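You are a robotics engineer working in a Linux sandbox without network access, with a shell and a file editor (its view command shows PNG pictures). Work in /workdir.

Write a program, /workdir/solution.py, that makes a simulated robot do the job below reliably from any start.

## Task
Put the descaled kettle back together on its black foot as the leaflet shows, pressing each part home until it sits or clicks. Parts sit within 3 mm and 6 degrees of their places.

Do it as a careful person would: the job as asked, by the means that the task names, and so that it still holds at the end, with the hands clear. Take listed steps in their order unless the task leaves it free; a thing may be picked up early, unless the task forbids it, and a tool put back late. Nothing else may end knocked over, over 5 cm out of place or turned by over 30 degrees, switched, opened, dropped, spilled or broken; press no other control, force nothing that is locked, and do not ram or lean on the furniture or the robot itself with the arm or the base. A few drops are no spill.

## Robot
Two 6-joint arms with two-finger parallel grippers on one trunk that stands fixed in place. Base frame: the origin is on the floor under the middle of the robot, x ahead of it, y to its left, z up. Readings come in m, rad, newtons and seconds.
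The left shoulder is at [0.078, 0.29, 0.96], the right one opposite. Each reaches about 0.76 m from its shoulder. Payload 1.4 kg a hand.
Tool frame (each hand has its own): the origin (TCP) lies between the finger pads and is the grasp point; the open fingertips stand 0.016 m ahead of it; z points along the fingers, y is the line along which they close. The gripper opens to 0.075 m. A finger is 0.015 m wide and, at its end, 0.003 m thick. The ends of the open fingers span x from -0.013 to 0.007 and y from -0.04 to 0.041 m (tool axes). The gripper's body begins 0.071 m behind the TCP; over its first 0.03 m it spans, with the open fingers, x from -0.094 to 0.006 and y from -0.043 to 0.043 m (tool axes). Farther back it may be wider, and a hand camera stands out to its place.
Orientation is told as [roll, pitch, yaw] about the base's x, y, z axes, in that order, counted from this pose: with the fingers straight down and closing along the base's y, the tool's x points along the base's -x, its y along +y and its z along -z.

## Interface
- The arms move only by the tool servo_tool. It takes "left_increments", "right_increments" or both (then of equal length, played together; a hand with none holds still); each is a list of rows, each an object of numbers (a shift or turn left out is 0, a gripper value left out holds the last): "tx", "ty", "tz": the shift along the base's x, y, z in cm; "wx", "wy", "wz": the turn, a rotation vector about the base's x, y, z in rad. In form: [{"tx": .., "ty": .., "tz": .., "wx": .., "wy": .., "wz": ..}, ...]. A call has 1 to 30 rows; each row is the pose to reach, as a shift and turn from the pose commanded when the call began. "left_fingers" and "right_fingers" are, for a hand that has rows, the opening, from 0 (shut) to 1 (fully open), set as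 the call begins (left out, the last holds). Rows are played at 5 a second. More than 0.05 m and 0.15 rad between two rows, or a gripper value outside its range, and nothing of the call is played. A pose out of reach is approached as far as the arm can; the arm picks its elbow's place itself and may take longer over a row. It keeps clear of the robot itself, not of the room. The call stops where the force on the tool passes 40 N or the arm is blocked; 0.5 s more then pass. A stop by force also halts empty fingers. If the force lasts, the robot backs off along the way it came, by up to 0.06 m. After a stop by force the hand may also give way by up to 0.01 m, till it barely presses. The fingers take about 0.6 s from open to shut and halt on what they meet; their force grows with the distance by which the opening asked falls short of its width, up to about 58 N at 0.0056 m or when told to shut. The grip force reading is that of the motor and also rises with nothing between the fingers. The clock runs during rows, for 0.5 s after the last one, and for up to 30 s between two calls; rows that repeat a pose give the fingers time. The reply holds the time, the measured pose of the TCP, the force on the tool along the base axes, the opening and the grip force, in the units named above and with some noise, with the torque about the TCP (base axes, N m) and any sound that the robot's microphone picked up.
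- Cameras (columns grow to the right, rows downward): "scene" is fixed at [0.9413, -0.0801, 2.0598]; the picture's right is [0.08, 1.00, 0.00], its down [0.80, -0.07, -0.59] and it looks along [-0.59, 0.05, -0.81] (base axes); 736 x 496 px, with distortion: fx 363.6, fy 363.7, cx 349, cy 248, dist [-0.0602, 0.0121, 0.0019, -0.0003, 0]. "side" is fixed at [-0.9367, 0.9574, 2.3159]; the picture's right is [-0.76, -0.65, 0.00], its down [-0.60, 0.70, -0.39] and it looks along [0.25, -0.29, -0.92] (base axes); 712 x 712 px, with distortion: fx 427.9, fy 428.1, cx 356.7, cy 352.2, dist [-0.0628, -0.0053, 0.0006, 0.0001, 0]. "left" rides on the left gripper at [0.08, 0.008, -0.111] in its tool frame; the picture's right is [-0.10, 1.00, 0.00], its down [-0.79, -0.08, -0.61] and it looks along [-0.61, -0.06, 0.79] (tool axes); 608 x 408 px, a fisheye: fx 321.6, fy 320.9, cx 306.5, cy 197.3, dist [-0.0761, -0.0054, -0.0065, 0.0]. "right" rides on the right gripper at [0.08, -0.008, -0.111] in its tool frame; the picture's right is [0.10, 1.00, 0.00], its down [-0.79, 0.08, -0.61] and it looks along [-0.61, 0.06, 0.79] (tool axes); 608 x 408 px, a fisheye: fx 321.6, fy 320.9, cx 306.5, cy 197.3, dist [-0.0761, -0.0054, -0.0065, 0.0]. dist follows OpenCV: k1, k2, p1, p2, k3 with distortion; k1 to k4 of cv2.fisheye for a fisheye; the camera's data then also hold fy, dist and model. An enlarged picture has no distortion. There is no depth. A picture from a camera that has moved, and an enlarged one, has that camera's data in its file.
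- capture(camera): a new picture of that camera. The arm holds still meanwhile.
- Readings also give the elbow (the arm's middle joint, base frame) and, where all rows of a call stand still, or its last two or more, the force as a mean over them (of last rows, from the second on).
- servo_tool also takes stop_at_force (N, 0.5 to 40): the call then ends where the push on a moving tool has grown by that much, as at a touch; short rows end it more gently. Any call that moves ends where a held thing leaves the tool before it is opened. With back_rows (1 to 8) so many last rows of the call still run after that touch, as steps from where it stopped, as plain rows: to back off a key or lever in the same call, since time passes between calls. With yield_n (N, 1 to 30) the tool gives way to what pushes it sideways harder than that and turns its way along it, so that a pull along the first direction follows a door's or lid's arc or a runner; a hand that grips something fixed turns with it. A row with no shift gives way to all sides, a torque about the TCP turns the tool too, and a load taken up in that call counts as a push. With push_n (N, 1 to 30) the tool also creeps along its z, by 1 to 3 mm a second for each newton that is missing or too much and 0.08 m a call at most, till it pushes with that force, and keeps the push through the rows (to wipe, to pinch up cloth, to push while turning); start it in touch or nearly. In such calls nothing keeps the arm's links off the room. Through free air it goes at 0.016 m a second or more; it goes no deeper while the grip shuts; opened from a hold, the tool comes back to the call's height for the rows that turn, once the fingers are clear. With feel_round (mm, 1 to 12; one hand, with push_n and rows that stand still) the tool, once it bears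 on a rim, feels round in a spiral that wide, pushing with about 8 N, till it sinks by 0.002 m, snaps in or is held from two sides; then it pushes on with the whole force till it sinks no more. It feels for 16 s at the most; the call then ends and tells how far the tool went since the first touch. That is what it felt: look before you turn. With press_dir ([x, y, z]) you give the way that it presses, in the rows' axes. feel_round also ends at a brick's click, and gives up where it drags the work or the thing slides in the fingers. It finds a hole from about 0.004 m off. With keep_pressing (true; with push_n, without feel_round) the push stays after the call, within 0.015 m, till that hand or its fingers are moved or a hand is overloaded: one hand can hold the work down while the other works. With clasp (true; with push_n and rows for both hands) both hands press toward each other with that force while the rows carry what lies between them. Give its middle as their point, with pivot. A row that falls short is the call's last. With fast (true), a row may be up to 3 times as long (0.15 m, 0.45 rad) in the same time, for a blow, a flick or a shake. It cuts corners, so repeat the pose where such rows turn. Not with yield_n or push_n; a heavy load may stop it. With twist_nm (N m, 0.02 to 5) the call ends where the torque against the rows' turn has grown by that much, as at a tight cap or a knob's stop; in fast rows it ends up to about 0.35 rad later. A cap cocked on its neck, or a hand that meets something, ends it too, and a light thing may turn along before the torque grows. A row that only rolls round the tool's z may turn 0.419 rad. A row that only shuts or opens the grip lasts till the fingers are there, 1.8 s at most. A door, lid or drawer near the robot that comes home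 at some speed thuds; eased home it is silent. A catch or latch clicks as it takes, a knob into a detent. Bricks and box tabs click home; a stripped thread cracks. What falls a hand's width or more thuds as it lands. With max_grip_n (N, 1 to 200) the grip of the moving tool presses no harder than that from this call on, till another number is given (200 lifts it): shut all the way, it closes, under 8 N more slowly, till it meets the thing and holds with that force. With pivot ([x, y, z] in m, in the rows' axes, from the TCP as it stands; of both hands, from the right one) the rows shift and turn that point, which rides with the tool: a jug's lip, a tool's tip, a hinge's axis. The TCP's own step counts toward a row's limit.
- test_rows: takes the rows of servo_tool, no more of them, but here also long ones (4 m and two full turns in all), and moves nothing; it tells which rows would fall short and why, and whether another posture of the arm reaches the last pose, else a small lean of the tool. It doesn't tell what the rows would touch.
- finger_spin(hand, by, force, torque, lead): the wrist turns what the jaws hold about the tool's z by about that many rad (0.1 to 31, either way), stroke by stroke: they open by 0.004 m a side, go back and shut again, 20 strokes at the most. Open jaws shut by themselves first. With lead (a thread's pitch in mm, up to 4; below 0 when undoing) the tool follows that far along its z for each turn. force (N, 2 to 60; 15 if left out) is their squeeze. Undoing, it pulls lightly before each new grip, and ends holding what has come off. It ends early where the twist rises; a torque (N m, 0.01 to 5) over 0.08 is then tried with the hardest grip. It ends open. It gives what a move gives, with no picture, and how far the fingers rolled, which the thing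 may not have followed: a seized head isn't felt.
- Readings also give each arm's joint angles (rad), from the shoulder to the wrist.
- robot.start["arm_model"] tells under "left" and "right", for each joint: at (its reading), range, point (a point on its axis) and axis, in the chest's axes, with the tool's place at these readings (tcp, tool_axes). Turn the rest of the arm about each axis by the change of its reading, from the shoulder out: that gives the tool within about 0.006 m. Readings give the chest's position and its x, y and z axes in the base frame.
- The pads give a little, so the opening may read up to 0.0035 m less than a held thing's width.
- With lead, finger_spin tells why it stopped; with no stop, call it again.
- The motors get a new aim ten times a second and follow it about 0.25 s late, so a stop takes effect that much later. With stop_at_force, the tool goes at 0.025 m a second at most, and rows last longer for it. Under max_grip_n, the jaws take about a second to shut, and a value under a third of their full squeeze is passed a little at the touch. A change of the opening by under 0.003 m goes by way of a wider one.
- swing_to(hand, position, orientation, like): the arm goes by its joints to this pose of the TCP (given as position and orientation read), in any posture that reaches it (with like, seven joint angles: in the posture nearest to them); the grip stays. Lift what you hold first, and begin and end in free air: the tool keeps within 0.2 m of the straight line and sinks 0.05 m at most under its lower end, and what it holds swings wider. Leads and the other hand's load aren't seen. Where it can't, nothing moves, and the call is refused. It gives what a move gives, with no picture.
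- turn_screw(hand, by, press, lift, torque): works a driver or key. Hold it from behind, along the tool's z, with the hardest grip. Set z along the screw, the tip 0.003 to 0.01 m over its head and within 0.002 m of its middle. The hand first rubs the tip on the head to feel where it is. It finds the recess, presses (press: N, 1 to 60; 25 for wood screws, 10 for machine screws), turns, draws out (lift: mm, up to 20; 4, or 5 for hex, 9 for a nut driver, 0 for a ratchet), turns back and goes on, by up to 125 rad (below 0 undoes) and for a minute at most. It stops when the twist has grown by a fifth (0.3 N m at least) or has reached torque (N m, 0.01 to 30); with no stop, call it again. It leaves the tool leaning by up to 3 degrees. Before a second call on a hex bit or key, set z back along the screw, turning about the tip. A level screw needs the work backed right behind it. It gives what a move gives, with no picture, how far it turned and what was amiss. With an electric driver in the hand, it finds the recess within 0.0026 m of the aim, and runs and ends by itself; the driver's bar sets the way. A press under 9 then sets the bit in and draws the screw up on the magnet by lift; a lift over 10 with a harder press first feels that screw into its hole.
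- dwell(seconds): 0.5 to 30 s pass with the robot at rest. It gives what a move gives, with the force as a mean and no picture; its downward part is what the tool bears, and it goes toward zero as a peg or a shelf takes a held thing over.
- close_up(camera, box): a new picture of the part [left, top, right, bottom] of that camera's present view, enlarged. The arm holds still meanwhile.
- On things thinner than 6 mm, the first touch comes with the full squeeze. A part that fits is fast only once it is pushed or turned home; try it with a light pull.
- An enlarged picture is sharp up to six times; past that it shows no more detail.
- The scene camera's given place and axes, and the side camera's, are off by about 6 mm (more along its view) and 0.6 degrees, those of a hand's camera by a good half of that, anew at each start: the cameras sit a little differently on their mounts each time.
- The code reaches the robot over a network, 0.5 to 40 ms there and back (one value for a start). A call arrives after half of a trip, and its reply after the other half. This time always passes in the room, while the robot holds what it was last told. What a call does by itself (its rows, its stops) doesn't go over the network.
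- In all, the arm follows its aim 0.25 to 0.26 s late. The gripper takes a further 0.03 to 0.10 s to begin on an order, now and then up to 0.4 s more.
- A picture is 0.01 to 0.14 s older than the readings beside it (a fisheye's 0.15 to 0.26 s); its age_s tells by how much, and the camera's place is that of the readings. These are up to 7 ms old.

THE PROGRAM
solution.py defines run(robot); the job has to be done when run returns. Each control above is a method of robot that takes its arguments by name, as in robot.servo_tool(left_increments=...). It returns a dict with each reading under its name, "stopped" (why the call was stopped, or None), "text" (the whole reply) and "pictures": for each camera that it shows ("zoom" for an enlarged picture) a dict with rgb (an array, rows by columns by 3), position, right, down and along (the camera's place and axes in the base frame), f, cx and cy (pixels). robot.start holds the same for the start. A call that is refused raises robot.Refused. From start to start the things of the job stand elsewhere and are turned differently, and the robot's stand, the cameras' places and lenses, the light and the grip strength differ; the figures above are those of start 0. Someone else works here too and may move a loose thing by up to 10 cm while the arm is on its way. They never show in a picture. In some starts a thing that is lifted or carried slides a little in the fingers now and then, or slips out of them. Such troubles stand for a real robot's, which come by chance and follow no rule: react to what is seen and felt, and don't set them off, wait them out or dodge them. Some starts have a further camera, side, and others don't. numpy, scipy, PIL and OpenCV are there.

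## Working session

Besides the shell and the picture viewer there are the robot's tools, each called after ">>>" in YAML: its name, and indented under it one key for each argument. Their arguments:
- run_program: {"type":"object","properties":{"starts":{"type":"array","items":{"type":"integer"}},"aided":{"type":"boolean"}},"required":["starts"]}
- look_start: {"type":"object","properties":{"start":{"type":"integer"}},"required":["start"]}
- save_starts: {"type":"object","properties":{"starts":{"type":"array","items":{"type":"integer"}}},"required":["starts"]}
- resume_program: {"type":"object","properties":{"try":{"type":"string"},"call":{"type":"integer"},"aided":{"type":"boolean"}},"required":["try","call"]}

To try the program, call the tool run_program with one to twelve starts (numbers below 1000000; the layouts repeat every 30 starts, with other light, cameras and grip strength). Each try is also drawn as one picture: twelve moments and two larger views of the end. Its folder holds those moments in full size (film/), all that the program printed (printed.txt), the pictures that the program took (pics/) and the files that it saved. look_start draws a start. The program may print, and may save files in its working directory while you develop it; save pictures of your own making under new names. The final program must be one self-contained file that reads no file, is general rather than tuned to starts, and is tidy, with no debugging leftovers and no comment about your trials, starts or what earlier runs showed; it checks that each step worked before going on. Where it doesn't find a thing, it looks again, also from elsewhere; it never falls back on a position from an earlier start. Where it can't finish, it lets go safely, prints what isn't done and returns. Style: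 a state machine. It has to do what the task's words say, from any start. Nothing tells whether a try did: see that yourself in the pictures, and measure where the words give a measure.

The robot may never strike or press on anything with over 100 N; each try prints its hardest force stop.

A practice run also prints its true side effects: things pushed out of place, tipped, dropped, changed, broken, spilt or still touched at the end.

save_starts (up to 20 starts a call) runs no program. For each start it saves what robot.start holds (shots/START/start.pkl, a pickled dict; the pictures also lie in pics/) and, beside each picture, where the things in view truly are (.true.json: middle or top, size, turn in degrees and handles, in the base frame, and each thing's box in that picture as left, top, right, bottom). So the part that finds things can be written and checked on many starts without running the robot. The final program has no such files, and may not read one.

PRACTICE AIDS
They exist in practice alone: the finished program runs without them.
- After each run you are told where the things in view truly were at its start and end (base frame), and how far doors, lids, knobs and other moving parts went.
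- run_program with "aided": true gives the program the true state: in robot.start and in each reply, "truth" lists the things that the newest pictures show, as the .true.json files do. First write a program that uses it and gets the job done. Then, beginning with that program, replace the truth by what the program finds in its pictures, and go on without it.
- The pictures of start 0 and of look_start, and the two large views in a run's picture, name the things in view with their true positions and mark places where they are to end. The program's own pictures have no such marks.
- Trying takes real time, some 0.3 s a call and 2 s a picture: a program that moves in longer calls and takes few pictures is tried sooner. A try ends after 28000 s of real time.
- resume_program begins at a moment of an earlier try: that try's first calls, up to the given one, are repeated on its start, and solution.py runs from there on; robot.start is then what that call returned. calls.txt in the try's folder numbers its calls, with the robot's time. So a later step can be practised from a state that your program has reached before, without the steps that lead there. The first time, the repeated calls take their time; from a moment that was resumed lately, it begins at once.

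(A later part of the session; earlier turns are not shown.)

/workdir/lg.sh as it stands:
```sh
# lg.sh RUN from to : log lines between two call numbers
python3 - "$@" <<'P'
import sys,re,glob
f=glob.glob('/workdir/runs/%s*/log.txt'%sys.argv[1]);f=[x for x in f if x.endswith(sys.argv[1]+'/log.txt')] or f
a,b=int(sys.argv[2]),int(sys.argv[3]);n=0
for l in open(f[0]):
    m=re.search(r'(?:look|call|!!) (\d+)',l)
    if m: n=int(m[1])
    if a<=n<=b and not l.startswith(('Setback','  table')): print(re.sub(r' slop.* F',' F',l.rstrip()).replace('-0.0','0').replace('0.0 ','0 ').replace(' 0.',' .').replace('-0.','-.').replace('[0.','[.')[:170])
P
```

>>> run_program:
  starts: [71,90,91,92,93,94,95,96,97,98,99]
  aided: true

```text
start 71: the program ran to its end; ended at 1661 s after 874 calls; force stops 0; side effects: none; picture: runs/034_start71/film.png
truly, at the start (base frame, m): kettle foot middle [0.589, -0.063, 0.765], turned 67.0 degrees; control block middle [0.329, -0.568, 0.752], turned -157.0 degrees; heating plate middle [0.34, 0.038, 0.758], turned -76.0 degrees; seal ring middle [0.392, 0.218, 0.757], turned 88.0 degrees; limescale filter middle [0.369, -0.194, 0.744], turned 93.0 degrees; steam pipe middle [0.507, -0.303, 0.783], turned -89.0 degrees; water gauge middle [0.488, -0.364, 0.796], turned -89.0 degrees; thermostat middle [0.311, -0.102, 0.749], turned -62.0 degrees; thermostat middle [0.485, -0.429, 0.757], turned 86.0 degrees; steel jug middle [0.585, 0.275, 0.81], turned -159.0 degrees; kettle handle middle [0.413, -0.349, 0.761], turned 78.0 degrees; switch block middle [0.458, -0.079, 0.75], turned 142.0 degrees; pilot lens middle [0.325, -0.152, 0.749], turned -105.0 degrees; rocker cap middle [0.336, -0.397, 0.756], turned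 -116.0 degrees; dished lid middle [0.534, -0.57, 0.76], turned -108.0 degrees; lid knob middle [0.433, -0.216, 0.75], turned 94.0 degrees
truly, at the end (base frame, m): kettle foot middle [0.391, -0.012, 0.765], turned 66.0 degrees; control block middle [0.381, -0.031, 0.759], turned -114.0 degrees; heating plate middle [0.382, -0.031, 0.79], turned 76.0 degrees; seal ring middle [0.381, -0.031, 0.789], turned 70.0 degrees; limescale filter middle [0.368, -0.064, 0.864], turned 66.0 degrees; water gauge middle [0.446, -0.059, 0.843], turned -159.0 degrees; steel jug middle [0.402, -0.014, 0.84], turned 66.0 degrees; kettle handle middle [0.415, 0.045, 0.841], turned 66.0 degrees; switch block middle [0.416, 0.047, 0.902], turned 67.0 degrees; pilot lens middle [0.411, 0.035, 0.914], turned -127.0 degrees; rocker cap middle [0.42, 0.055, 0.913], turned -112.0 degrees; dished lid middle [0.382, -0.031, 0.91], turned -32.0 degrees; lid knob middle [0.382, -0.031, 0.922], turned 86.0 degrees; teakettle parts board middle [0.484, -0.404, 0.762], turned -89.0 degrees
The kettle is together.

start 90: the program ran to its end; ended at 1898 s after 1002 calls; force stops 0; side effects: none; picture: runs/034_start90/film.png
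truly, at the start (base frame, m): kettle foot middle [0.555, -0.026, 0.765], turned 176.0 degrees; control block middle [0.482, -0.515, 0.747], turned -152.0 degrees; heating plate middle [0.398, -0.021, 0.753], turned -92.0 degrees; seal ring middle [0.426, 0.431, 0.756], turned -108.0 degrees; limescale filter middle [0.4, -0.543, 0.744], turned 139.0 degrees; steam pipe middle [0.538, -0.215, 0.783], turned -90.0 degrees; water gauge middle [0.518, -0.275, 0.796], turned -90.0 degrees; thermostat middle [0.342, -0.428, 0.749], turned 129.0 degrees; thermostat middle [0.532, -0.415, 0.757], turned 121.0 degrees; steel jug middle [0.468, 0.225, 0.81], turned 32.0 degrees; kettle handle middle [0.357, -0.234, 0.761], turned -138.0 degrees; switch block middle [0.472, -0.249, 0.758], turned -153.0 degrees; pilot lens middle [0.585, -0.173, 0.749], turned 149.0 degrees; rocker cap middle [0.568, -0.458, 0.748], turned -52.0 degrees; dished lid middle [0.613, -0.326, 0.763], turned -177.0 degrees; lid knob middle [0.524, -0.129, 0.75], turned -39.0 degrees
truly, at the end (base frame, m): kettle foot middle [0.401, 0.007, 0.765], turned 67.0 degrees; control block middle [0.392, -0.013, 0.759], turned -113.0 degrees; heating plate middle [0.392, -0.014, 0.79], turned -83.0 degrees; seal ring middle [0.392, -0.013, 0.789], turned -168.0 degrees; limescale filter middle [0.379, -0.046, 0.864], turned 68.0 degrees; water gauge middle [0.457, -0.04, 0.843], turned -128.0 degrees; steel jug middle [0.412, 0.004, 0.84], turned 68.0 degrees; kettle handle middle [0.424, 0.064, 0.841], turned 68.0 degrees; switch block middle [0.425, 0.066, 0.902], turned 69.0 degrees; pilot lens middle [0.42, 0.053, 0.914], turned -1.0 degrees; rocker cap middle [0.428, 0.074, 0.913], turned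 70.0 degrees; dished lid middle [0.392, -0.013, 0.909], turned -140.0 degrees; lid knob middle [0.392, -0.013, 0.921], turned -11.0 degrees
!! 267 the heating plate has slid in the fingers < put_in bring _see _check_hold
!! 745 the rocker cap has slid in the fingers < put_in bring _see _check_hold
!! 826 the pilot lens does not go in < put_in put_in _enter
!! 845 the pilot lens is not where it was thought to be < choose check_table check_table
!! 855 the pilot lens lies otherwise than was thought < take take _check_place
!! 877 the pilot lens has slid in the fingers < put_in bring _see _check_hold
The kettle is together.

start 91: the program ran to its end; ended at 1725 s after 898 calls; force stops 0; side effects: none; picture: runs/034_start91/film.png
truly, at the start (base frame, m): kettle foot middle [0.625, -0.005, 0.765], turned -14.0 degrees; control block middle [0.432, -0.536, 0.747], turned -137.0 degrees; heating plate middle [0.406, 0.11, 0.758], turned 2.0 degrees; seal ring middle [0.379, 0.323, 0.757], turned -168.0 degrees; limescale filter middle [0.396, -0.252, 0.752], turned 148.0 degrees; steam pipe middle [0.538, -0.215, 0.783], turned -90.0 degrees; water gauge middle [0.518, -0.275, 0.796], turned -90.0 degrees; thermostat middle [0.337, -0.323, 0.749], turned 97.0 degrees; thermostat middle [0.534, -0.127, 0.749], turned 149.0 degrees; steel jug middle [0.583, 0.401, 0.81], turned -5.0 degrees; kettle handle middle [0.623, -0.296, 0.761], turned 112.0 degrees; switch block middle [0.333, -0.424, 0.75], turned -136.0 degrees; pilot lens middle [0.355, -0.195, 0.757], turned -31.0 degrees; rocker cap middle [0.435, -0.266, 0.756], turned 38.0 degrees; dished lid middle [0.581, -0.427, 0.763], turned 103.0 degrees; lid knob middle [0.386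, -0.15, 0.75], turned 86.0 degrees
truly, at the end (base frame, m): kettle foot middle [0.393, -0.006, 0.765], turned 67.0 degrees; heating plate middle [0.385, -0.025, 0.79], turned 172.0 degrees; seal ring middle [0.385, -0.025, 0.789], turned -175.0 degrees; water gauge middle [0.449, -0.053, 0.843], turned -98.0 degrees; steel jug middle [0.404, -0.008, 0.84], turned 67.0 degrees; kettle handle middle [0.417, 0.051, 0.841], turned 68.0 degrees; switch block middle [0.418, 0.053, 0.902], turned 69.0 degrees; pilot lens middle [0.413, 0.041, 0.914], turned 83.0 degrees; rocker cap middle [0.421, 0.061, 0.913], turned 69.0 degrees; dished lid middle [0.385, -0.025, 0.909], turned 153.0 degrees; lid knob middle [0.385, -0.025, 0.921], turned 102.0 degrees
!! 688 the rocker cap lies otherwise than was thought < take take _check_place
The kettle is together.

start 92: the program ran to its end; ended at 2373 s after 1212 calls; force stops 0; side effects: none; picture: runs/034_start92/film.png
truly, at the start (base frame, m): kettle foot middle [0.451, 0.025, 0.765], turned -30.0 degrees; control block middle [0.52, -0.451, 0.747], turned 2.0 degrees; heating plate middle [0.295, 0.196, 0.761], turned -110.0 degrees; seal ring middle [0.317, 0.481, 0.754], turned 106.0 degrees; limescale filter middle [0.321, 0.033, 0.744], turned 110.0 degrees; steam pipe middle [0.438, -0.165, 0.783], turned -90.0 degrees; water gauge middle [0.418, -0.225, 0.796], turned -90.0 degrees; thermostat middle [0.464, -0.112, 0.749], turned 165.0 degrees; thermostat middle [0.236, -0.212, 0.749], turned -168.0 degrees; steel jug middle [0.546, 0.414, 0.811], turned -131.0 degrees; kettle handle middle [0.277, -0.065, 0.753], turned 164.0 degrees; switch block middle [0.383, -0.102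, 0.75], turned -96.0 degrees; pilot lens middle [0.22, -0.311, 0.749], turned 92.0 degrees; rocker cap middle [0.511, -0.121, 0.748], turned 5.0 degrees; dished lid middle [0.361, -0.411, 0.762], turned -7.0 degrees; lid knob middle [0.57, -0.154, 0.758], turned -111.0 degrees
truly, at the end (base frame, m): kettle foot middle [0.383, -0.008, 0.765], turned 67.0 degrees; control block middle [0.375, -0.028, 0.759], turned 67.0 degrees; heating plate middle [0.375, -0.027, 0.79], turned 137.0 degrees; seal ring middle [0.374, -0.028, 0.789], turned 19.0 degrees; limescale filter middle [0.361, -0.061, 0.864], turned 68.0 degrees; steam pipe middle [0.389, 0.008, 0.856], turned 8.0 degrees; water gauge middle [0.439, -0.054, 0.843], turned -127.0 degrees; thermostat middle [0.362, -0.022, 0.767], turned 177.0 degrees; steel jug middle [0.394, -0.01, 0.84], turned 68.0 degrees; kettle handle middle [0.406, 0.049, 0.841], turned 67.0 degrees; switch block middle [0.407, 0.051, 0.902], turned 67.0 degrees; pilot lens middle [0.402, 0.039, 0.914], turned -8.0 degrees; rocker cap middle [0.411, 0.059, 0.913], turned 67.0 degrees; dished lid middle [0.375, -0.028, 0.91], turned 121.0 degrees; lid knob middle [0.375, -0.028, 0.922], turned -89.0 degrees; teakettle parts board middle [0.436, 0.314, 0.744], turned -95.0 degrees
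!! 306 the seal ring lies otherwise than was thought < take take _check_place
!! 534 the seal ring is not where it was thought to be < take take
!! 554 the seal ring is not where it was thought to be < take take
!! 570 the seal ring is not where it was thought to be < take take
!! 590 the seal ring is not where it was thought to be < take take
!! 608 the seal ring is not where it was thought to be < take take
!! 616 the seal ring lies otherwise than was thought < take take _check_place
!! 621 the seal ring lies otherwise than was thought < take take _check_place
!! 638 the seal ring has slid in the fingers < take take _see_held _check_hold
The kettle is together.

start 93: the program ran to its end; ended at 1635 s after 897 calls; force stops 0; side effects: none; picture: runs/034_start93/film.png
truly, at the start (base frame, m): kettle foot middle [0.488, -0.122, 0.765], turned -30.0 degrees; control block middle [0.364, -0.48, 0.755], turned 176.0 degrees; heating plate middle [0.368, 0.115, 0.761], turned 109.0 degrees; seal ring middle [0.415, 0.376, 0.756], turned 121.0 degrees; limescale filter middle [0.644, -0.08, 0.744], turned -161.0 degrees; steam pipe middle [0.488, -0.265, 0.783], turned -90.0 degrees; water gauge middle [0.468, -0.325, 0.796], turned -90.0 degrees; thermostat middle [0.554, -0.324, 0.757], turned 114.0 degrees; thermostat middle [0.288, -0.422, 0.749], turned -144.0 degrees; steel jug middle [0.628, 0.33, 0.81], turned 27.0 degrees; kettle handle middle [0.313, -0.134, 0.753], turned 91.0 degrees; switch block middle [0.449, 0.003, 0.75], turned 2.0 degrees; pilot lens middle [0.631, -0.268, 0.749], turned 141.0 degrees; rocker cap middle [0.429, -0.505, 0.748], turned -88.0 degrees; dished lid middle [0.568, -0.454, 0.763], turned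 95.0 degrees; lid knob middle [0.321, -0.22, 0.755], turned -4.0 degrees
truly, at the end (base frame, m): kettle foot middle [0.395, 0.0, 0.765], turned 68.0 degrees; control block middle [0.387, -0.019, 0.759], turned -111.0 degrees; heating plate middle [0.386, -0.019, 0.79], turned 119.0 degrees; seal ring middle [0.387, -0.019, 0.789], turned 73.0 degrees; water gauge middle [0.452, -0.045, 0.843], turned -141.0 degrees; steel jug middle [0.406, -0.001, 0.84], turned 69.0 degrees; kettle handle middle [0.417, 0.058, 0.841], turned 69.0 degrees; switch block middle [0.418, 0.06, 0.902], turned 69.0 degrees; pilot lens middle [0.413, 0.048, 0.914], turned -142.0 degrees; rocker cap middle [0.421, 0.068, 0.913], turned 69.0 degrees; dished lid middle [0.387, -0.019, 0.91], turned 151.0 degrees; lid knob middle [0.387, -0.019, 0.922], turned -56.0 degrees; teakettle parts board middle [0.463, -0.365, 0.762], turned -90.0 degrees
The kettle is together.

start 94: the program ran to its end; ended at 1899 s after 1034 calls; force stops 0; side effects: none; picture: runs/034_start94/film.png
truly, at the start (base frame, m): kettle foot middle [0.489, -0.081, 0.765], turned 91.0 degrees; control block middle [0.301, -0.467, 0.755], turned 58.0 degrees; heating plate middle [0.391, 0.128, 0.761], turned -37.0 degrees; seal ring middle [0.483, 0.34, 0.757], turned 29.0 degrees; limescale filter middle [0.441, -0.459, 0.752], turned -112.0 degrees; steam pipe middle [0.488, -0.265, 0.783], turned -90.0 degrees; water gauge middle [0.468, -0.325, 0.796], turned -90.0 degrees; thermostat middle [0.326, -0.246, 0.757], turned -127.0 degrees; thermostat middle [0.385, -0.463, 0.757], turned -117.0 degrees; steel jug middle [0.58, 0.138, 0.81], turned 70.0 degrees; kettle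 handle middle [0.454, -0.381, 0.761], turned 107.0 degrees; switch block middle [0.552, -0.202, 0.75], turned 75.0 degrees; pilot lens middle [0.443, -0.533, 0.749], turned 105.0 degrees; rocker cap middle [0.622, -0.331, 0.756], turned 93.0 degrees; dished lid middle [0.572, -0.504, 0.763], turned 101.0 degrees; lid knob middle [0.356, -0.002, 0.75], turned 127.0 degrees
truly, at the end (base frame, m): kettle foot middle [0.386, -0.027, 0.765], turned 63.0 degrees; control block middle [0.377, -0.046, 0.759], turned 63.0 degrees; heating plate middle [0.376, -0.045, 0.79], turned -78.0 degrees; seal ring middle [0.376, -0.046, 0.789], turned -31.0 degrees; limescale filter middle [0.361, -0.078, 0.864], turned 64.0 degrees; water gauge middle [0.439, -0.077, 0.843], turned -116.0 degrees; steel jug middle [0.397, -0.03, 0.84], turned 64.0 degrees; kettle handle middle [0.414, 0.028, 0.841], turned 64.0 degrees; switch block middle [0.414, 0.03, 0.902], turned 65.0 degrees; pilot lens middle [0.409, 0.018, 0.914], turned 168.0 degrees; rocker cap middle [0.418, 0.038, 0.913], turned 64.0 degrees; dished lid middle [0.376, -0.046, 0.91], turned 173.0 degrees; lid knob middle [0.306, -0.165, 0.75], turned 142.0 degrees; teakettle parts board middle [0.463, -0.365, 0.762], turned -90.0 degrees
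!! 836 the lid has slid in the fingers < take take _see_held _check_hold
!! 849 the right arm was stopped: stopped in row 9 (right hand): the held thing left the tool; the commanded pose is now the measured one < put_in put
!! 918 the lid is nowhere to be seen < seek run
!! 976 the lid is nowhere to be seen < seek run
!! 1034 the lid is nowhere to be seen < seek run
Not done: lid, knob.

start 95: the program ran to its end; ended at 1904 s after 987 calls; force stops 0; side effects: none; picture: runs/034_start95/film.png
truly, at the start (base frame, m): kettle foot middle [0.458, -0.137, 0.765], turned 25.0 degrees; control block middle [0.342, -0.462, 0.752], turned -173.0 degrees; heating plate middle [0.391, 0.087, 0.761], turned -81.0 degrees; seal ring middle [0.411, 0.29, 0.757], turned -142.0 degrees; limescale filter middle [0.611, -0.15, 0.744], turned -68.0 degrees; steam pipe middle [0.538, -0.315, 0.783], turned -90.0 degrees; water gauge middle [0.518, -0.375, 0.796], turned -90.0 degrees; thermostat middle [0.67, -0.295, 0.757], turned -148.0 degrees; thermostat middle [0.368, -0.251, 0.749], turned -46.0 degrees; steel jug middle [0.596, 0.321, 0.81], turned 76.0 degrees; kettle handle middle [0.583, 0.028, 0.758], turned 27.0 degrees; switch block middle [0.528, -0.259, 0.75], turned -160.0 degrees; rocker cap middle [0.408, -0.412, 0.756], turned 9.0 degrees; dished lid middle [0.609, -0.517, 0.763], turned 104.0 degrees; lid knob middle [0.463, -0.542, 0.758], turned -54.0 degrees; teakettle parts board middle [0.519, 0.196, 0.744], turned -91.0 degrees
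truly, at the end (base frame, m): kettle foot middle [0.394, -0.035, 0.765], turned 62.0 degrees; control block middle [0.385, -0.054, 0.759], turned -118.0 degrees; heating plate middle [0.385, -0.053, 0.79], turned 87.0 degrees; seal ring middle [0.384, -0.053, 0.789], turned -167.0 degrees; steam pipe middle [0.402, -0.02, 0.856], turned -28.0 degrees; water gauge middle [0.446, -0.087, 0.843], turned -104.0 degrees; steel jug middle [0.405, -0.038, 0.84], turned 62.0 degrees; kettle handle middle [0.423, 0.02, 0.841], turned 63.0 degrees; switch block middle [0.424, 0.021, 0.902], turned 63.0 degrees; pilot lens middle [0.418, 0.01, 0.914], turned -178.0 degrees; rocker cap middle [0.428, 0.029, 0.913], turned 62.0 degrees; dished lid middle [0.384, -0.054, 0.91], turned 154.0 degrees; lid knob middle [0.384, -0.054, 0.922], turned 20.0 degrees
!! 113 the control block lies otherwise than was thought < take take _check_place
!! 218 the second thermostat has slid in the fingers < take take _see_held _check_hold
!! 225 the second thermostat has slid in the fingers < put_in bring _see _check_hold
!! 724 the switch block has slid in the fingers < take take _see_held _check_hold
!! 725 the right arm was stopped: stopped in row 1 (right hand): the held thing left the tool; the commanded pose is now the measured one < recover sf
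The kettle is together.

start 96: the program ran to its end; ended at 2060 s after 1055 calls; force stops 0; side effects: none; picture: runs/034_start96/film.png
truly, at the start (base frame, m): kettle foot middle [0.598, -0.028, 0.765], turned 1.0 degrees; control block middle [0.498, -0.343, 0.755], turned 176.0 degrees; heating plate middle [0.402, 0.067, 0.753], turned 12.0 degrees; seal ring middle [0.397, 0.428, 0.755], turned 55.0 degrees; limescale filter middle [0.331, -0.367, 0.748], turned -22.0 degrees; steam pipe middle [0.538, -0.215, 0.783], turned -90.0 degrees; water gauge middle [0.518, -0.275, 0.796], turned -90.0 degrees; thermostat middle [0.422, -0.063, 0.749], turned -145.0 degrees; thermostat middle [0.331, -0.211, 0.749], turned -85.0 degrees; steel jug middle [0.632, 0.278, 0.81], turned 8.0 degrees; kettle handle middle [0.496, -0.194, 0.763], turned -19.0 degrees; switch block middle [0.385, -0.379, 0.758], turned -95.0 degrees; pilot lens middle [0.398, -0.471, 0.749], turned -33.0 degrees; rocker cap middle [0.364, -0.241, 0.756], turned -166.0 degrees; dished lid middle [0.598, -0.37, 0.763], turned -90.0 degrees; lid knob middle [0.496, -0.459, 0.756], turned -106.0 degrees
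truly, at the end (base frame, m): kettle foot middle [0.4, 0.001, 0.765], turned 67.0 degrees; control block middle [0.392, -0.019, 0.759], turned -112.0 degrees; heating plate middle [0.391, -0.019, 0.79], turned 65.0 degrees; seal ring middle [0.392, -0.019, 0.789], turned -1.0 degrees; limescale filter middle [0.377, -0.051, 0.864], turned 67.0 degrees; steam pipe middle [0.406, 0.017, 0.856], turned -38.0 degrees; water gauge middle [0.455, -0.046, 0.843], turned -98.0 degrees; steel jug middle [0.411, -0.001, 0.84], turned 67.0 degrees; kettle handle middle [0.424, 0.058, 0.841], turned 68.0 degrees; switch block middle [0.424, 0.06, 0.902], turned 68.0 degrees; pilot lens middle [0.419, 0.048, 0.914], turned 5.0 degrees; rocker cap middle [0.428, 0.068, 0.913], turned -112.0 degrees; dished lid middle [0.391, -0.019, 0.91], turned -44.0 degrees; lid knob middle [0.496, -0.459, 0.755], turned -106.0 degrees
!! 56 the jug is not where it was thought to be < choose check_table check_table
!! 277 the second thermostat has slid in the fingers < put_in bring _see _check_hold
!! 307 there is no free way for the right arm < take take park travel
!! 748 the rocker cap lies otherwise than was thought < take take _check_place
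!! 873 the lid has slid in the fingers < take take _see_held _check_hold
!! 882 the right arm was stopped: stopped in row 3 (right hand): the held thing left the tool; the commanded pose is now the measured one < put_in put
!! 947 the lid is nowhere to be seen < seek run
!! 1001 the lid is nowhere to be seen < seek run
!! 1055 the lid is nowhere to be seen < seek run
Not done: lid, knob.

start 97: the program ran to its end; ended at 1823 s after 952 calls; force stops 0; side effects: none; picture: runs/034_start97/film.png
truly, at the start (base frame, m): kettle foot middle [0.55, -0.022, 0.765], turned -8.0 degrees; control block middle [0.422, -0.517, 0.752], turned -76.0 degrees; heating plate middle [0.393, 0.113, 0.76], turned -91.0 degrees; seal ring middle [0.468, 0.245, 0.757], turned 168.0 degrees; limescale filter middle [0.481, -0.183, 0.744], turned 132.0 degrees; steam pipe middle [0.538, -0.265, 0.783], turned -90.0 degrees; water gauge middle [0.518, -0.325, 0.796], turned -90.0 degrees; thermostat middle [0.663, -0.378, 0.757], turned -123.0 degrees; thermostat middle [0.569, -0.299, 0.757], turned 161.0 degrees; steel jug middle [0.687, 0.165, 0.81], turned -28.0 degrees; kettle handle middle [0.546, -0.154, 0.753], turned 98.0 degrees; switch block middle [0.338, -0.404, 0.75], turned -112.0 degrees; pilot lens middle [0.486, -0.308, 0.757], turned 77.0 degrees; rocker cap middle [0.39, -0.439, 0.756], turned 25.0 degrees; dished lid middle [0.614, -0.52, 0.761], turned 167.0 degrees; lid knob middle [0.352, -0.154, 0.75], turned 26.0 degrees
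truly, at the end (base frame, m): kettle foot middle [0.404, 0.001, 0.765], turned 70.0 degrees; control block middle [0.397, -0.019, 0.759], turned -110.0 degrees; heating plate middle [0.397, -0.019, 0.79], turned 122.0 degrees; seal ring middle [0.397, -0.019, 0.789], turned 124.0 degrees; limescale filter middle [0.385, -0.053, 0.864], turned 70.0 degrees; steam pipe middle [0.41, 0.017, 0.856], turned -20.0 degrees; water gauge middle [0.462, -0.043, 0.843], turned -95.0 degrees; steel jug middle [0.415, -0.001, 0.84], turned 70.0 degrees; kettle handle middle [0.425, 0.059, 0.841], turned 69.0 degrees; switch block middle [0.425, 0.061, 0.902], turned 70.0 degrees; pilot lens middle [0.421, 0.049, 0.914], turned 148.0 degrees; rocker cap middle [0.428, 0.069, 0.913], turned 70.0 degrees; dished lid middle [0.397, -0.02, 0.91], turned -145.0 degrees; lid knob middle [0.397, -0.02, 0.922], turned -134.0 degrees; teakettle parts board middle [0.513, -0.365, 0.762], turned -90.0 degrees
!! 115 the control block lies otherwise than was thought < take take _check_place
!! 611 the handle has slid in the fingers < set_down set_down _see_held _check_hold
!! 747 the rocker cap lies otherwise than was thought < take take _check_place
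!! 871 the lid has slid in the fingers < take take _see_held _check_hold
The kettle is together.

start 98: the program ran to its end; ended at 1870 s after 985 calls; force stops 0; side effects: none; picture: runs/034_start98/film.png
truly, at the start (base frame, m): kettle foot middle [0.395, -0.128, 0.765], turned 1.0 degrees; control block middle [0.451, -0.64, 0.747], turned -2.0 degrees; heating plate middle [0.386, 0.046, 0.761], turned 156.0 degrees; seal ring middle [0.518, 0.33, 0.756], turned 90.0 degrees; limescale filter middle [0.423, -0.378, 0.752], turned -120.0 degrees; steam pipe middle [0.538, -0.315, 0.783], turned -90.0 degrees; water gauge middle [0.518, -0.375, 0.796], turned -90.0 degrees; thermostat middle [0.579, -0.326, 0.757], turned 72.0 degrees; thermostat middle [0.553, -0.386, 0.757], turned 68.0 degrees; steel jug middle [0.607, 0.119, 0.81], turned 161.0 degrees; kettle handle middle [0.556, -0.241, 0.753], turned 145.0 degrees; switch block middle [0.369, -0.236, 0.75], turned -173.0 degrees; pilot lens middle [0.521, -0.106, 0.749], turned 18.0 degrees; rocker cap middle [0.378, -0.613, 0.748], turned 127.0 degrees; dished lid middle [0.616, -0.536, 0.763], turned 37.0 degrees; lid knob middle [0.447, -0.23, 0.75], turned 49.0 degrees
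truly, at the end (base frame, m): kettle foot middle [0.408, -0.047, 0.765], turned 60.0 degrees; control block middle [0.398, -0.066, 0.759], turned 60.0 degrees; heating plate middle [0.398, -0.065, 0.79], turned 108.0 degrees; seal ring middle [0.397, -0.065, 0.789], turned 53.0 degrees; water gauge middle [0.458, -0.101, 0.843], turned -107.0 degrees; steel jug middle [0.419, -0.051, 0.84], turned 60.0 degrees; kettle handle middle [0.439, 0.006, 0.841], turned 60.0 degrees; switch block middle [0.44, 0.008, 0.902], turned 60.0 degrees; pilot lens middle [0.433, -0.003, 0.914], turned 3.0 degrees; rocker cap middle [0.444, 0.016, 0.913], turned -121.0 degrees; dished lid middle [0.397, -0.065, 0.91], turned 84.0 degrees; lid knob middle [0.397, -0.065, 0.922], turned -5.0 degrees
!! 80 the foot lies otherwise than was thought < take take _check_place
!! 271 the heating plate has slid in the fingers < put_in bring _see _check_hold
The kettle is together.

start 99: the program ran to its end; ended at 1801 s after 928 calls; force stops 0; side effects: none; picture: runs/034_start99/film.png
truly, at the start (base frame, m): kettle foot middle [0.522, -0.033, 0.765], turned -121.0 degrees; control block middle [0.316, -0.443, 0.755], turned -90.0 degrees; heating plate middle [0.364, 0.177, 0.761], turned -175.0 degrees; seal ring middle [0.39, 0.445, 0.755], turned 131.0 degrees; limescale filter middle [0.333, -0.044, 0.744], turned 2.0 degrees; steam pipe middle [0.492, -0.217, 0.783], turned -92.0 degrees; water gauge middle [0.47, -0.277, 0.796], turned -92.0 degrees; thermostat middle [0.359, -0.332, 0.757], turned -61.0 degrees; thermostat middle [0.399, -0.122, 0.749], turned 61.0 degrees; steel jug middle [0.618, 0.366, 0.811], turned -178.0 degrees; kettle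 handle middle [0.388, 0.022, 0.753], turned -87.0 degrees; switch block middle [0.328, -0.106, 0.75], turned -118.0 degrees; pilot lens middle [0.549, -0.213, 0.757], turned -118.0 degrees; rocker cap middle [0.593, -0.306, 0.756], turned 0.0 degrees; dished lid middle [0.516, -0.477, 0.761], turned 125.0 degrees; lid knob middle [0.623, -0.227, 0.758], turned 53.0 degrees
truly, at the end (base frame, m): kettle foot middle [0.39, 0.003, 0.765], turned 68.0 degrees; control block middle [0.382, -0.018, 0.759], turned -112.0 degrees; heating plate middle [0.382, -0.017, 0.79], turned -3.0 degrees; seal ring middle [0.381, -0.017, 0.789], turned 64.0 degrees; limescale filter middle [0.369, -0.051, 0.864], turned 68.0 degrees; water gauge middle [0.446, -0.043, 0.843], turned -127.0 degrees; steel jug middle [0.401, 0.001, 0.84], turned 68.0 degrees; kettle handle middle [0.412, 0.06, 0.841], turned 69.0 degrees; switch block middle [0.413, 0.062, 0.902], turned 66.0 degrees; pilot lens middle [0.408, 0.05, 0.914], turned -141.0 degrees; rocker cap middle [0.417, 0.07, 0.913], turned 66.0 degrees; dished lid middle [0.382, -0.017, 0.909], turned -147.0 degrees; lid knob middle [0.382, -0.017, 0.921], turned 151.0 degrees; teakettle parts board middle [0.464, -0.319, 0.762], turned -92.0 degrees; teakettle parts board middle [0.479, 0.28, 0.744], turned -99.0 degrees
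!! 99 the handle has slid in the fingers < set_down set_down _see_held _check_hold
!! 110 the foot is not where it was thought to be < choose check_table check_table
!! 124 the pilot lens is not where it was thought to be < choose check_table check_table
The kettle is together.
```

```bash
cd /workdir && sh lg.sh 034_start94 828 925 | cut -c1-200 | head -40; echo; sh lg.sh 034_start96 868 950 | cut -c1-200 | head -30
```

```text
  look 831 g0/2 .54 free d [-.4 .1 .0] [.2 .2 .3] F 1.0
  grip 12.7 force 31
  look 836 g2/3 .29 held d [3.7 -.7 7.9] [3.7 -.8 3.1] F -3.1
  look 836 g2/7 .29 held d [3.7 -.7 7.9] [3.7 -.8 3.1] F -3.1
!! 836 the lid has slid in the fingers < take take _see_held _check_hold
== RECOVER lid  call 836  t 1506 cpu 208 MB 297
== CHOOSE lid  call 837  t 1507 cpu 208 MB 297
lid r0.5[None 32/4] pinch [-1.03  7.42 43.76] pad [ . -.  .] from [ .57 -.51  .76] to [ .38 05  .9 ] rise 20 call 837
== PUT_IN lid  call 837  t 1507 cpu 208 MB 297
  look 842 g0/3 .61 .78 .26 held d [.6 0 1.1] [.2 -1.6 .6] MISS [-2.7 3.1 21.6] [1.6 -1.2 .0] F -2.3
  look 842 g0/11 .61 .78 .26 held d [.6 0 1.1] [.2 -1.6 .6] MISS [-2.7 3.1 21.6] [1.6 -1.2 .0] F -2.3
  look 847 g0/3 .59 .78 .27 held d [0 0 .0] [-.1 .1 .0] MISS [0 -.6 10.7] [.2 .3 .0] F -.6
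   [848] stopped in row 9 (right hand): the held thing left the tool; the commanded pose is now the measured one
   [849] heard: snap
!! 849 the right arm was stopped: stopped in row 9 (right hand): the held thing left the tool; the commanded pose is now the measured one < put_in put_in _enter bear bear
== RECOVER lid  call 849  t 1537 cpu 214 MB 297
  look 856 g0/2 .12 .27 .45 .00 free d [0 0 .0] [0 0 .0] F -1.6
  look 856 g0/3 .24 free d [-.8 -1.5 -.2] [.6 -1.3 3.6] F -1.6
  look 856 g0/7 .24 free d [-.8 -1.5 -.2] [.6 -1.3 3.6] F -1.6
  look 859 g0/2 .70 .84 .39 .00 free d [0 0 .0] [0 0 .0] F -.9
  look 859 g0/3 .15 free d [-2.9 .2 -.2] [.7 -1.3 -4.5] F -.9
  look 859 g0/7 .15 free d [-2.9 .2 -.2] [.7 -1.3 -4.5] F -.9
  search lid 2 .00 False call 859
  search lid 1 .34 (array([ .32, 08,  .74]), array([09, 04,  .99])) call 872
  look 875 g0/2 .50 1.00 .43 .00 free d [0 0 .0] [0 0 .0] F -1.3
  look 878 g0/2 .45 .99 .52 .00 free d [0 0 .0] [0 0 .0] F -2.0
  look 881 g0/2 .00 .99 .20 .00 free d [0 0 .0] [0 0 .0] F 1.2
  look 884 g0/2 .00 1.00 .00 .00 free d [0 0 .0] [0 0 .0] F .4
  look 888 g0/2 .00 1.00 .00 .00 free d [0 0 .0] [0 0 .0] F -.5
  look 891 g0/2 .00 .99 .20 .00 free d [0 0 .0] [0 0 .0] F -2.4
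  look 894 g0/2 .72 .91 .30 .00 free d [0 0 .0] [0 0 .0] F -1.1
  look 898 g0/2 .72 .72 .48 .00 free d [0 0 .0] [0 0 .0] F -1.6
  look 901 g0/2 .72 .64 .52 .00 free d [0 0 .0] [0 0 .0] F -1.1
  look 904 g0/2 .72 .07 .34 .00 free d [0 0 .0] [0 0 .0] F 1.3
  look 907 g0/2 .73 .13 .31 .00 free d [0 0 .0] [0 0 .0] F -.5
  look 911 g0/2 .73 .00 .02 .00 free d [0 0 .0] [0 0 .0] F -1.2
  look 914 g0/2 .72 .53 .21 .00 free d [0 0 .0] [0 0 .0] F -1.3
  look 917 g0/2 .73 .63 .41 .00 free d [0 0 .0] [0 0 .0] F .5
  search lid 17 .21 (array([ .38, 05,  .74]), array([.03, .04, 1.  ])) call 918
!! 918 the lid is nowhere to be seen < seek run

  look 869 g0/2 .63 free d [-.4 0 .0] [.1 .4 .0] F 1.0
  grip 12.7 force 31
  look 873 g1/3 .65 held d [4.1 -.2 8.9] [.2 -.2 .1] F -3.0
!! 873 the lid has slid in the fingers < take take _see_held _check_hold
== RECOVER lid  call 873  t 1677 cpu 233 MB 284
== CHOOSE lid  call 874  t 1678 cpu 233 MB 284
lid r0.3[None 27/4] pinch [ .1   3.34 46.51] pad [. . .] from [ .6  -.38  .76] to [ .39 02  .9 ] rise 20 call 874
== PUT_IN lid  call 874  t 1678 cpu 234 MB 284
  look 879 g0/3 .68 .81 .41 held d [.4 0 -.2] [-.2 .7 -.3] MISS [-1.8 -.5 24.4] [-.1 .7 .0] F 1.0
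  look 879 g0/11 .68 .81 .41 held d [.4 0 -.2] [-.2 .7 -.3] MISS [-1.8 -.5 24.4] [-.1 .7 .0] F 1.0
   [881] head pan, tilt: [.061, .951] | stopped in row 3 (right hand): the held thing left the tool; the commanded pose is now the measured one
!! 882 the right arm was stopped: stopped in row 3 (right hand): the held thing left the tool; the commanded pose is now the measured one < put_in put_in _enter _line_up 
== RECOVER lid  call 882  t 1702 cpu 238 MB 284
  look 889 g0/2 .35 .01 .43 .00 free d [0 0 .0] [0 0 .0] F -.4
  look 889 g0/3 .13 free d [-.5 -.9 -.1] [1.3 -.6 5.1] F -.4
  look 889 g0/7 .13 free d [-.5 -.9 -.1] [1.3 -.6 5.1] F -.4
  look 892 g0/2 .66 .56 .44 .00 free d [0 0 .0] [0 0 .0] F .5
  look 892 g0/3 .09 free d [-1.7 0 -.2] [.9 -1.2 -7.5] F .5
  look 892 g0/7 .09 free d [-1.7 0 -.2] [.9 -1.2 -7.5] F .5
  search lid 2 .00 False call 892
  search lid 1 .33 (array([ .39, 02,  .74]), array([01,  .11,  .99])) call 901
  look 904 g0/2 .49 .97 .46 .00 free d [0 0 .0] [0 0 .0] F -1.3
  look 907 g0/2 .49 .93 .48 .00 free d [0 0 .0] [0 0 .0] F -1.3
  look 910 g0/2 .00 .95 .26 .00 free d [0 0 .0] [0 0 .0] F 1.3
  look 913 g0/2 .00 1.00 .10 .00 free d [0 0 .0] [0 0 .0] F .7
  look 917 g0/2 .00 .99 .10 .00 free d [0 0 .0] [0 0 .0] F -2.0
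  look 920 g0/2 .01 .91 .22 .00 free d [0 0 .0] [0 0 .0] F 1.8
  look 923 g0/2 .68 .98 .34 .00 free d [0 0 .0] [0 0 .0] F .8
  look 927 g0/2 .69 .72 .48 .00 free d [0 0 .0] [0 0 .0] F -1.1
  look 930 g0/2 .70 .60 .48 .00 free d [0 0 .0] [0 0 .0] F -.3
```

```bash
cd /workdir && sh lg.sh 034_start92 296 660 | grep -v '^  look\|^  table\|^== ' | cut -c1-210 | head -50
```

```text
seal ring l1.0[6/7 0/4] pinch [49.  . 14.] pad [ .  . 11.] from [.32 .49 .75] to [ .38 02  .78] rise 17 call 301
!! 306 the seal ring lies otherwise than was thought < take take _check_place
  bear 0: Fz 2.1 short [-6.4 4.2 2.8]
jug l0.5[20/7 27/7] pinch [  .  -56.2 116. ] pad [-6.  .  2.] from [.57 .43 .75] to [.43 .25 .75] rise 22 call 320
  grip 3.5 force 30
  bear 1: Fz 6.7 short [-.6 .7 2.5]
  bear 0: Fz 1.5 short [-7.6 -2.5 2.2]
  bear 0: Fz -1.1 short [3.5 -.6 -.5]
  bear 0: Fz 1.8 short [-9.5 -.7 .4]
  bear 0: Fz -1.9 short [2.1 0 -1.2]
  bear 0: Fz 2.2 short [-6.7 -2.3 1.7]
  bear 0: Fz 2.3 short [-7.2 -2.7 2.8]
  bear 0: Fz 2.4 short [-7.9 1.2 1.6]
  bear 0: Fz -.5 short [4.5 -.7 2.1]
  bear 0: Fz -.8 short [5.7 3.3 2.6]
  bear 0: Fz 2.5 short [-7.2 -1.8 1.6]
  bear 0: Fz 2.7 short [-6.6 -.7 1.2]
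  bear 0: Fz .3 short [3.0 -.3 1.3]
  bear 0: Fz 2.2 short [-8.4 3.5 4.0]
  bear 0: Fz -1.2 short [5.5 -1.4 2.9]
  bear 0: Fz -1.8 short [3.1 -.6 .2]
  bear 0: Fz 1.8 short [-6.8 -1.6 1.5]
seal ring l1.0[0/7 0/4] pinch [49.  . 14.] pad [ .  . 11.] from [.4  .51 .74] to [ .38 02  .78] rise 17 call 520
  grip 0 force 13
!! 534 the seal ring is not where it was thought to be < take take
seal ring l1.3[7/7 10/4] pinch [49.  . 14.] pad [ .  . 11.] from [.4  .51 .75] to [ .38 02  .78] rise 17 call 543
  grip 0 force 17
!! 554 the seal ring is not where it was thought to be < take take
seal ring l1.3[7/7 10/4] pinch [49.  . 14.] pad [ .  . 11.] from [.4  .51 .75] to [ .38 02  .78] rise 17 call 560
  grip 0 force 13
!! 570 the seal ring is not where it was thought to be < take take
seal ring l1.7[0/7 0/4] pinch [49.  . 14.] pad [ .  . 11.] from [.4  .51 .75] to [ .38 02  .78] rise 17 call 576
  grip 0 force 12
!! 590 the seal ring is not where it was thought to be < take take
seal ring l1.7[0/7 0/4] pinch [49.  . 14.] pad [ .  . 11.] from [.4  .51 .75] to [ .38 02  .78] rise 17 call 596
  grip 0 force 10
!! 608 the seal ring is not where it was thought to be < take take
seal ring l1.9[28/7 27/4] pinch [49.  . 14.] pad [-.  . 11.] from [.39 .51 .75] to [ .38 02  .78] rise 17 call 614
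!! 616 the seal ring lies otherwise than was thought < take take _check_place
seal ring l1.9[26/7 27/4] pinch [49.  . 14.] pad [-.  . 11.] from [.4  .5  .75] to [ .38 02  .78] rise 17 call 619
!! 621 the seal ring lies otherwise than was thought < take take _check_place
seal ring l2.2[22/7 27/4] pinch [49.  . 14.] pad [-.  . 11.] from [.4  .51 .75] to [ .38 02  .78] rise 17 call 624
  grip 3.5 force 30
!! 638 the seal ring has slid in the fingers < take take _see_held _check_hold
seal ring l1.8[None 23/4] pinch [48.6  -4.44 30.99] pad [. . .] from [.4  .51 .76] to [ .38 02  .78] rise 19 call 639
  bear 0: Fz 2.0 short [-.2 -.7 .7]
```

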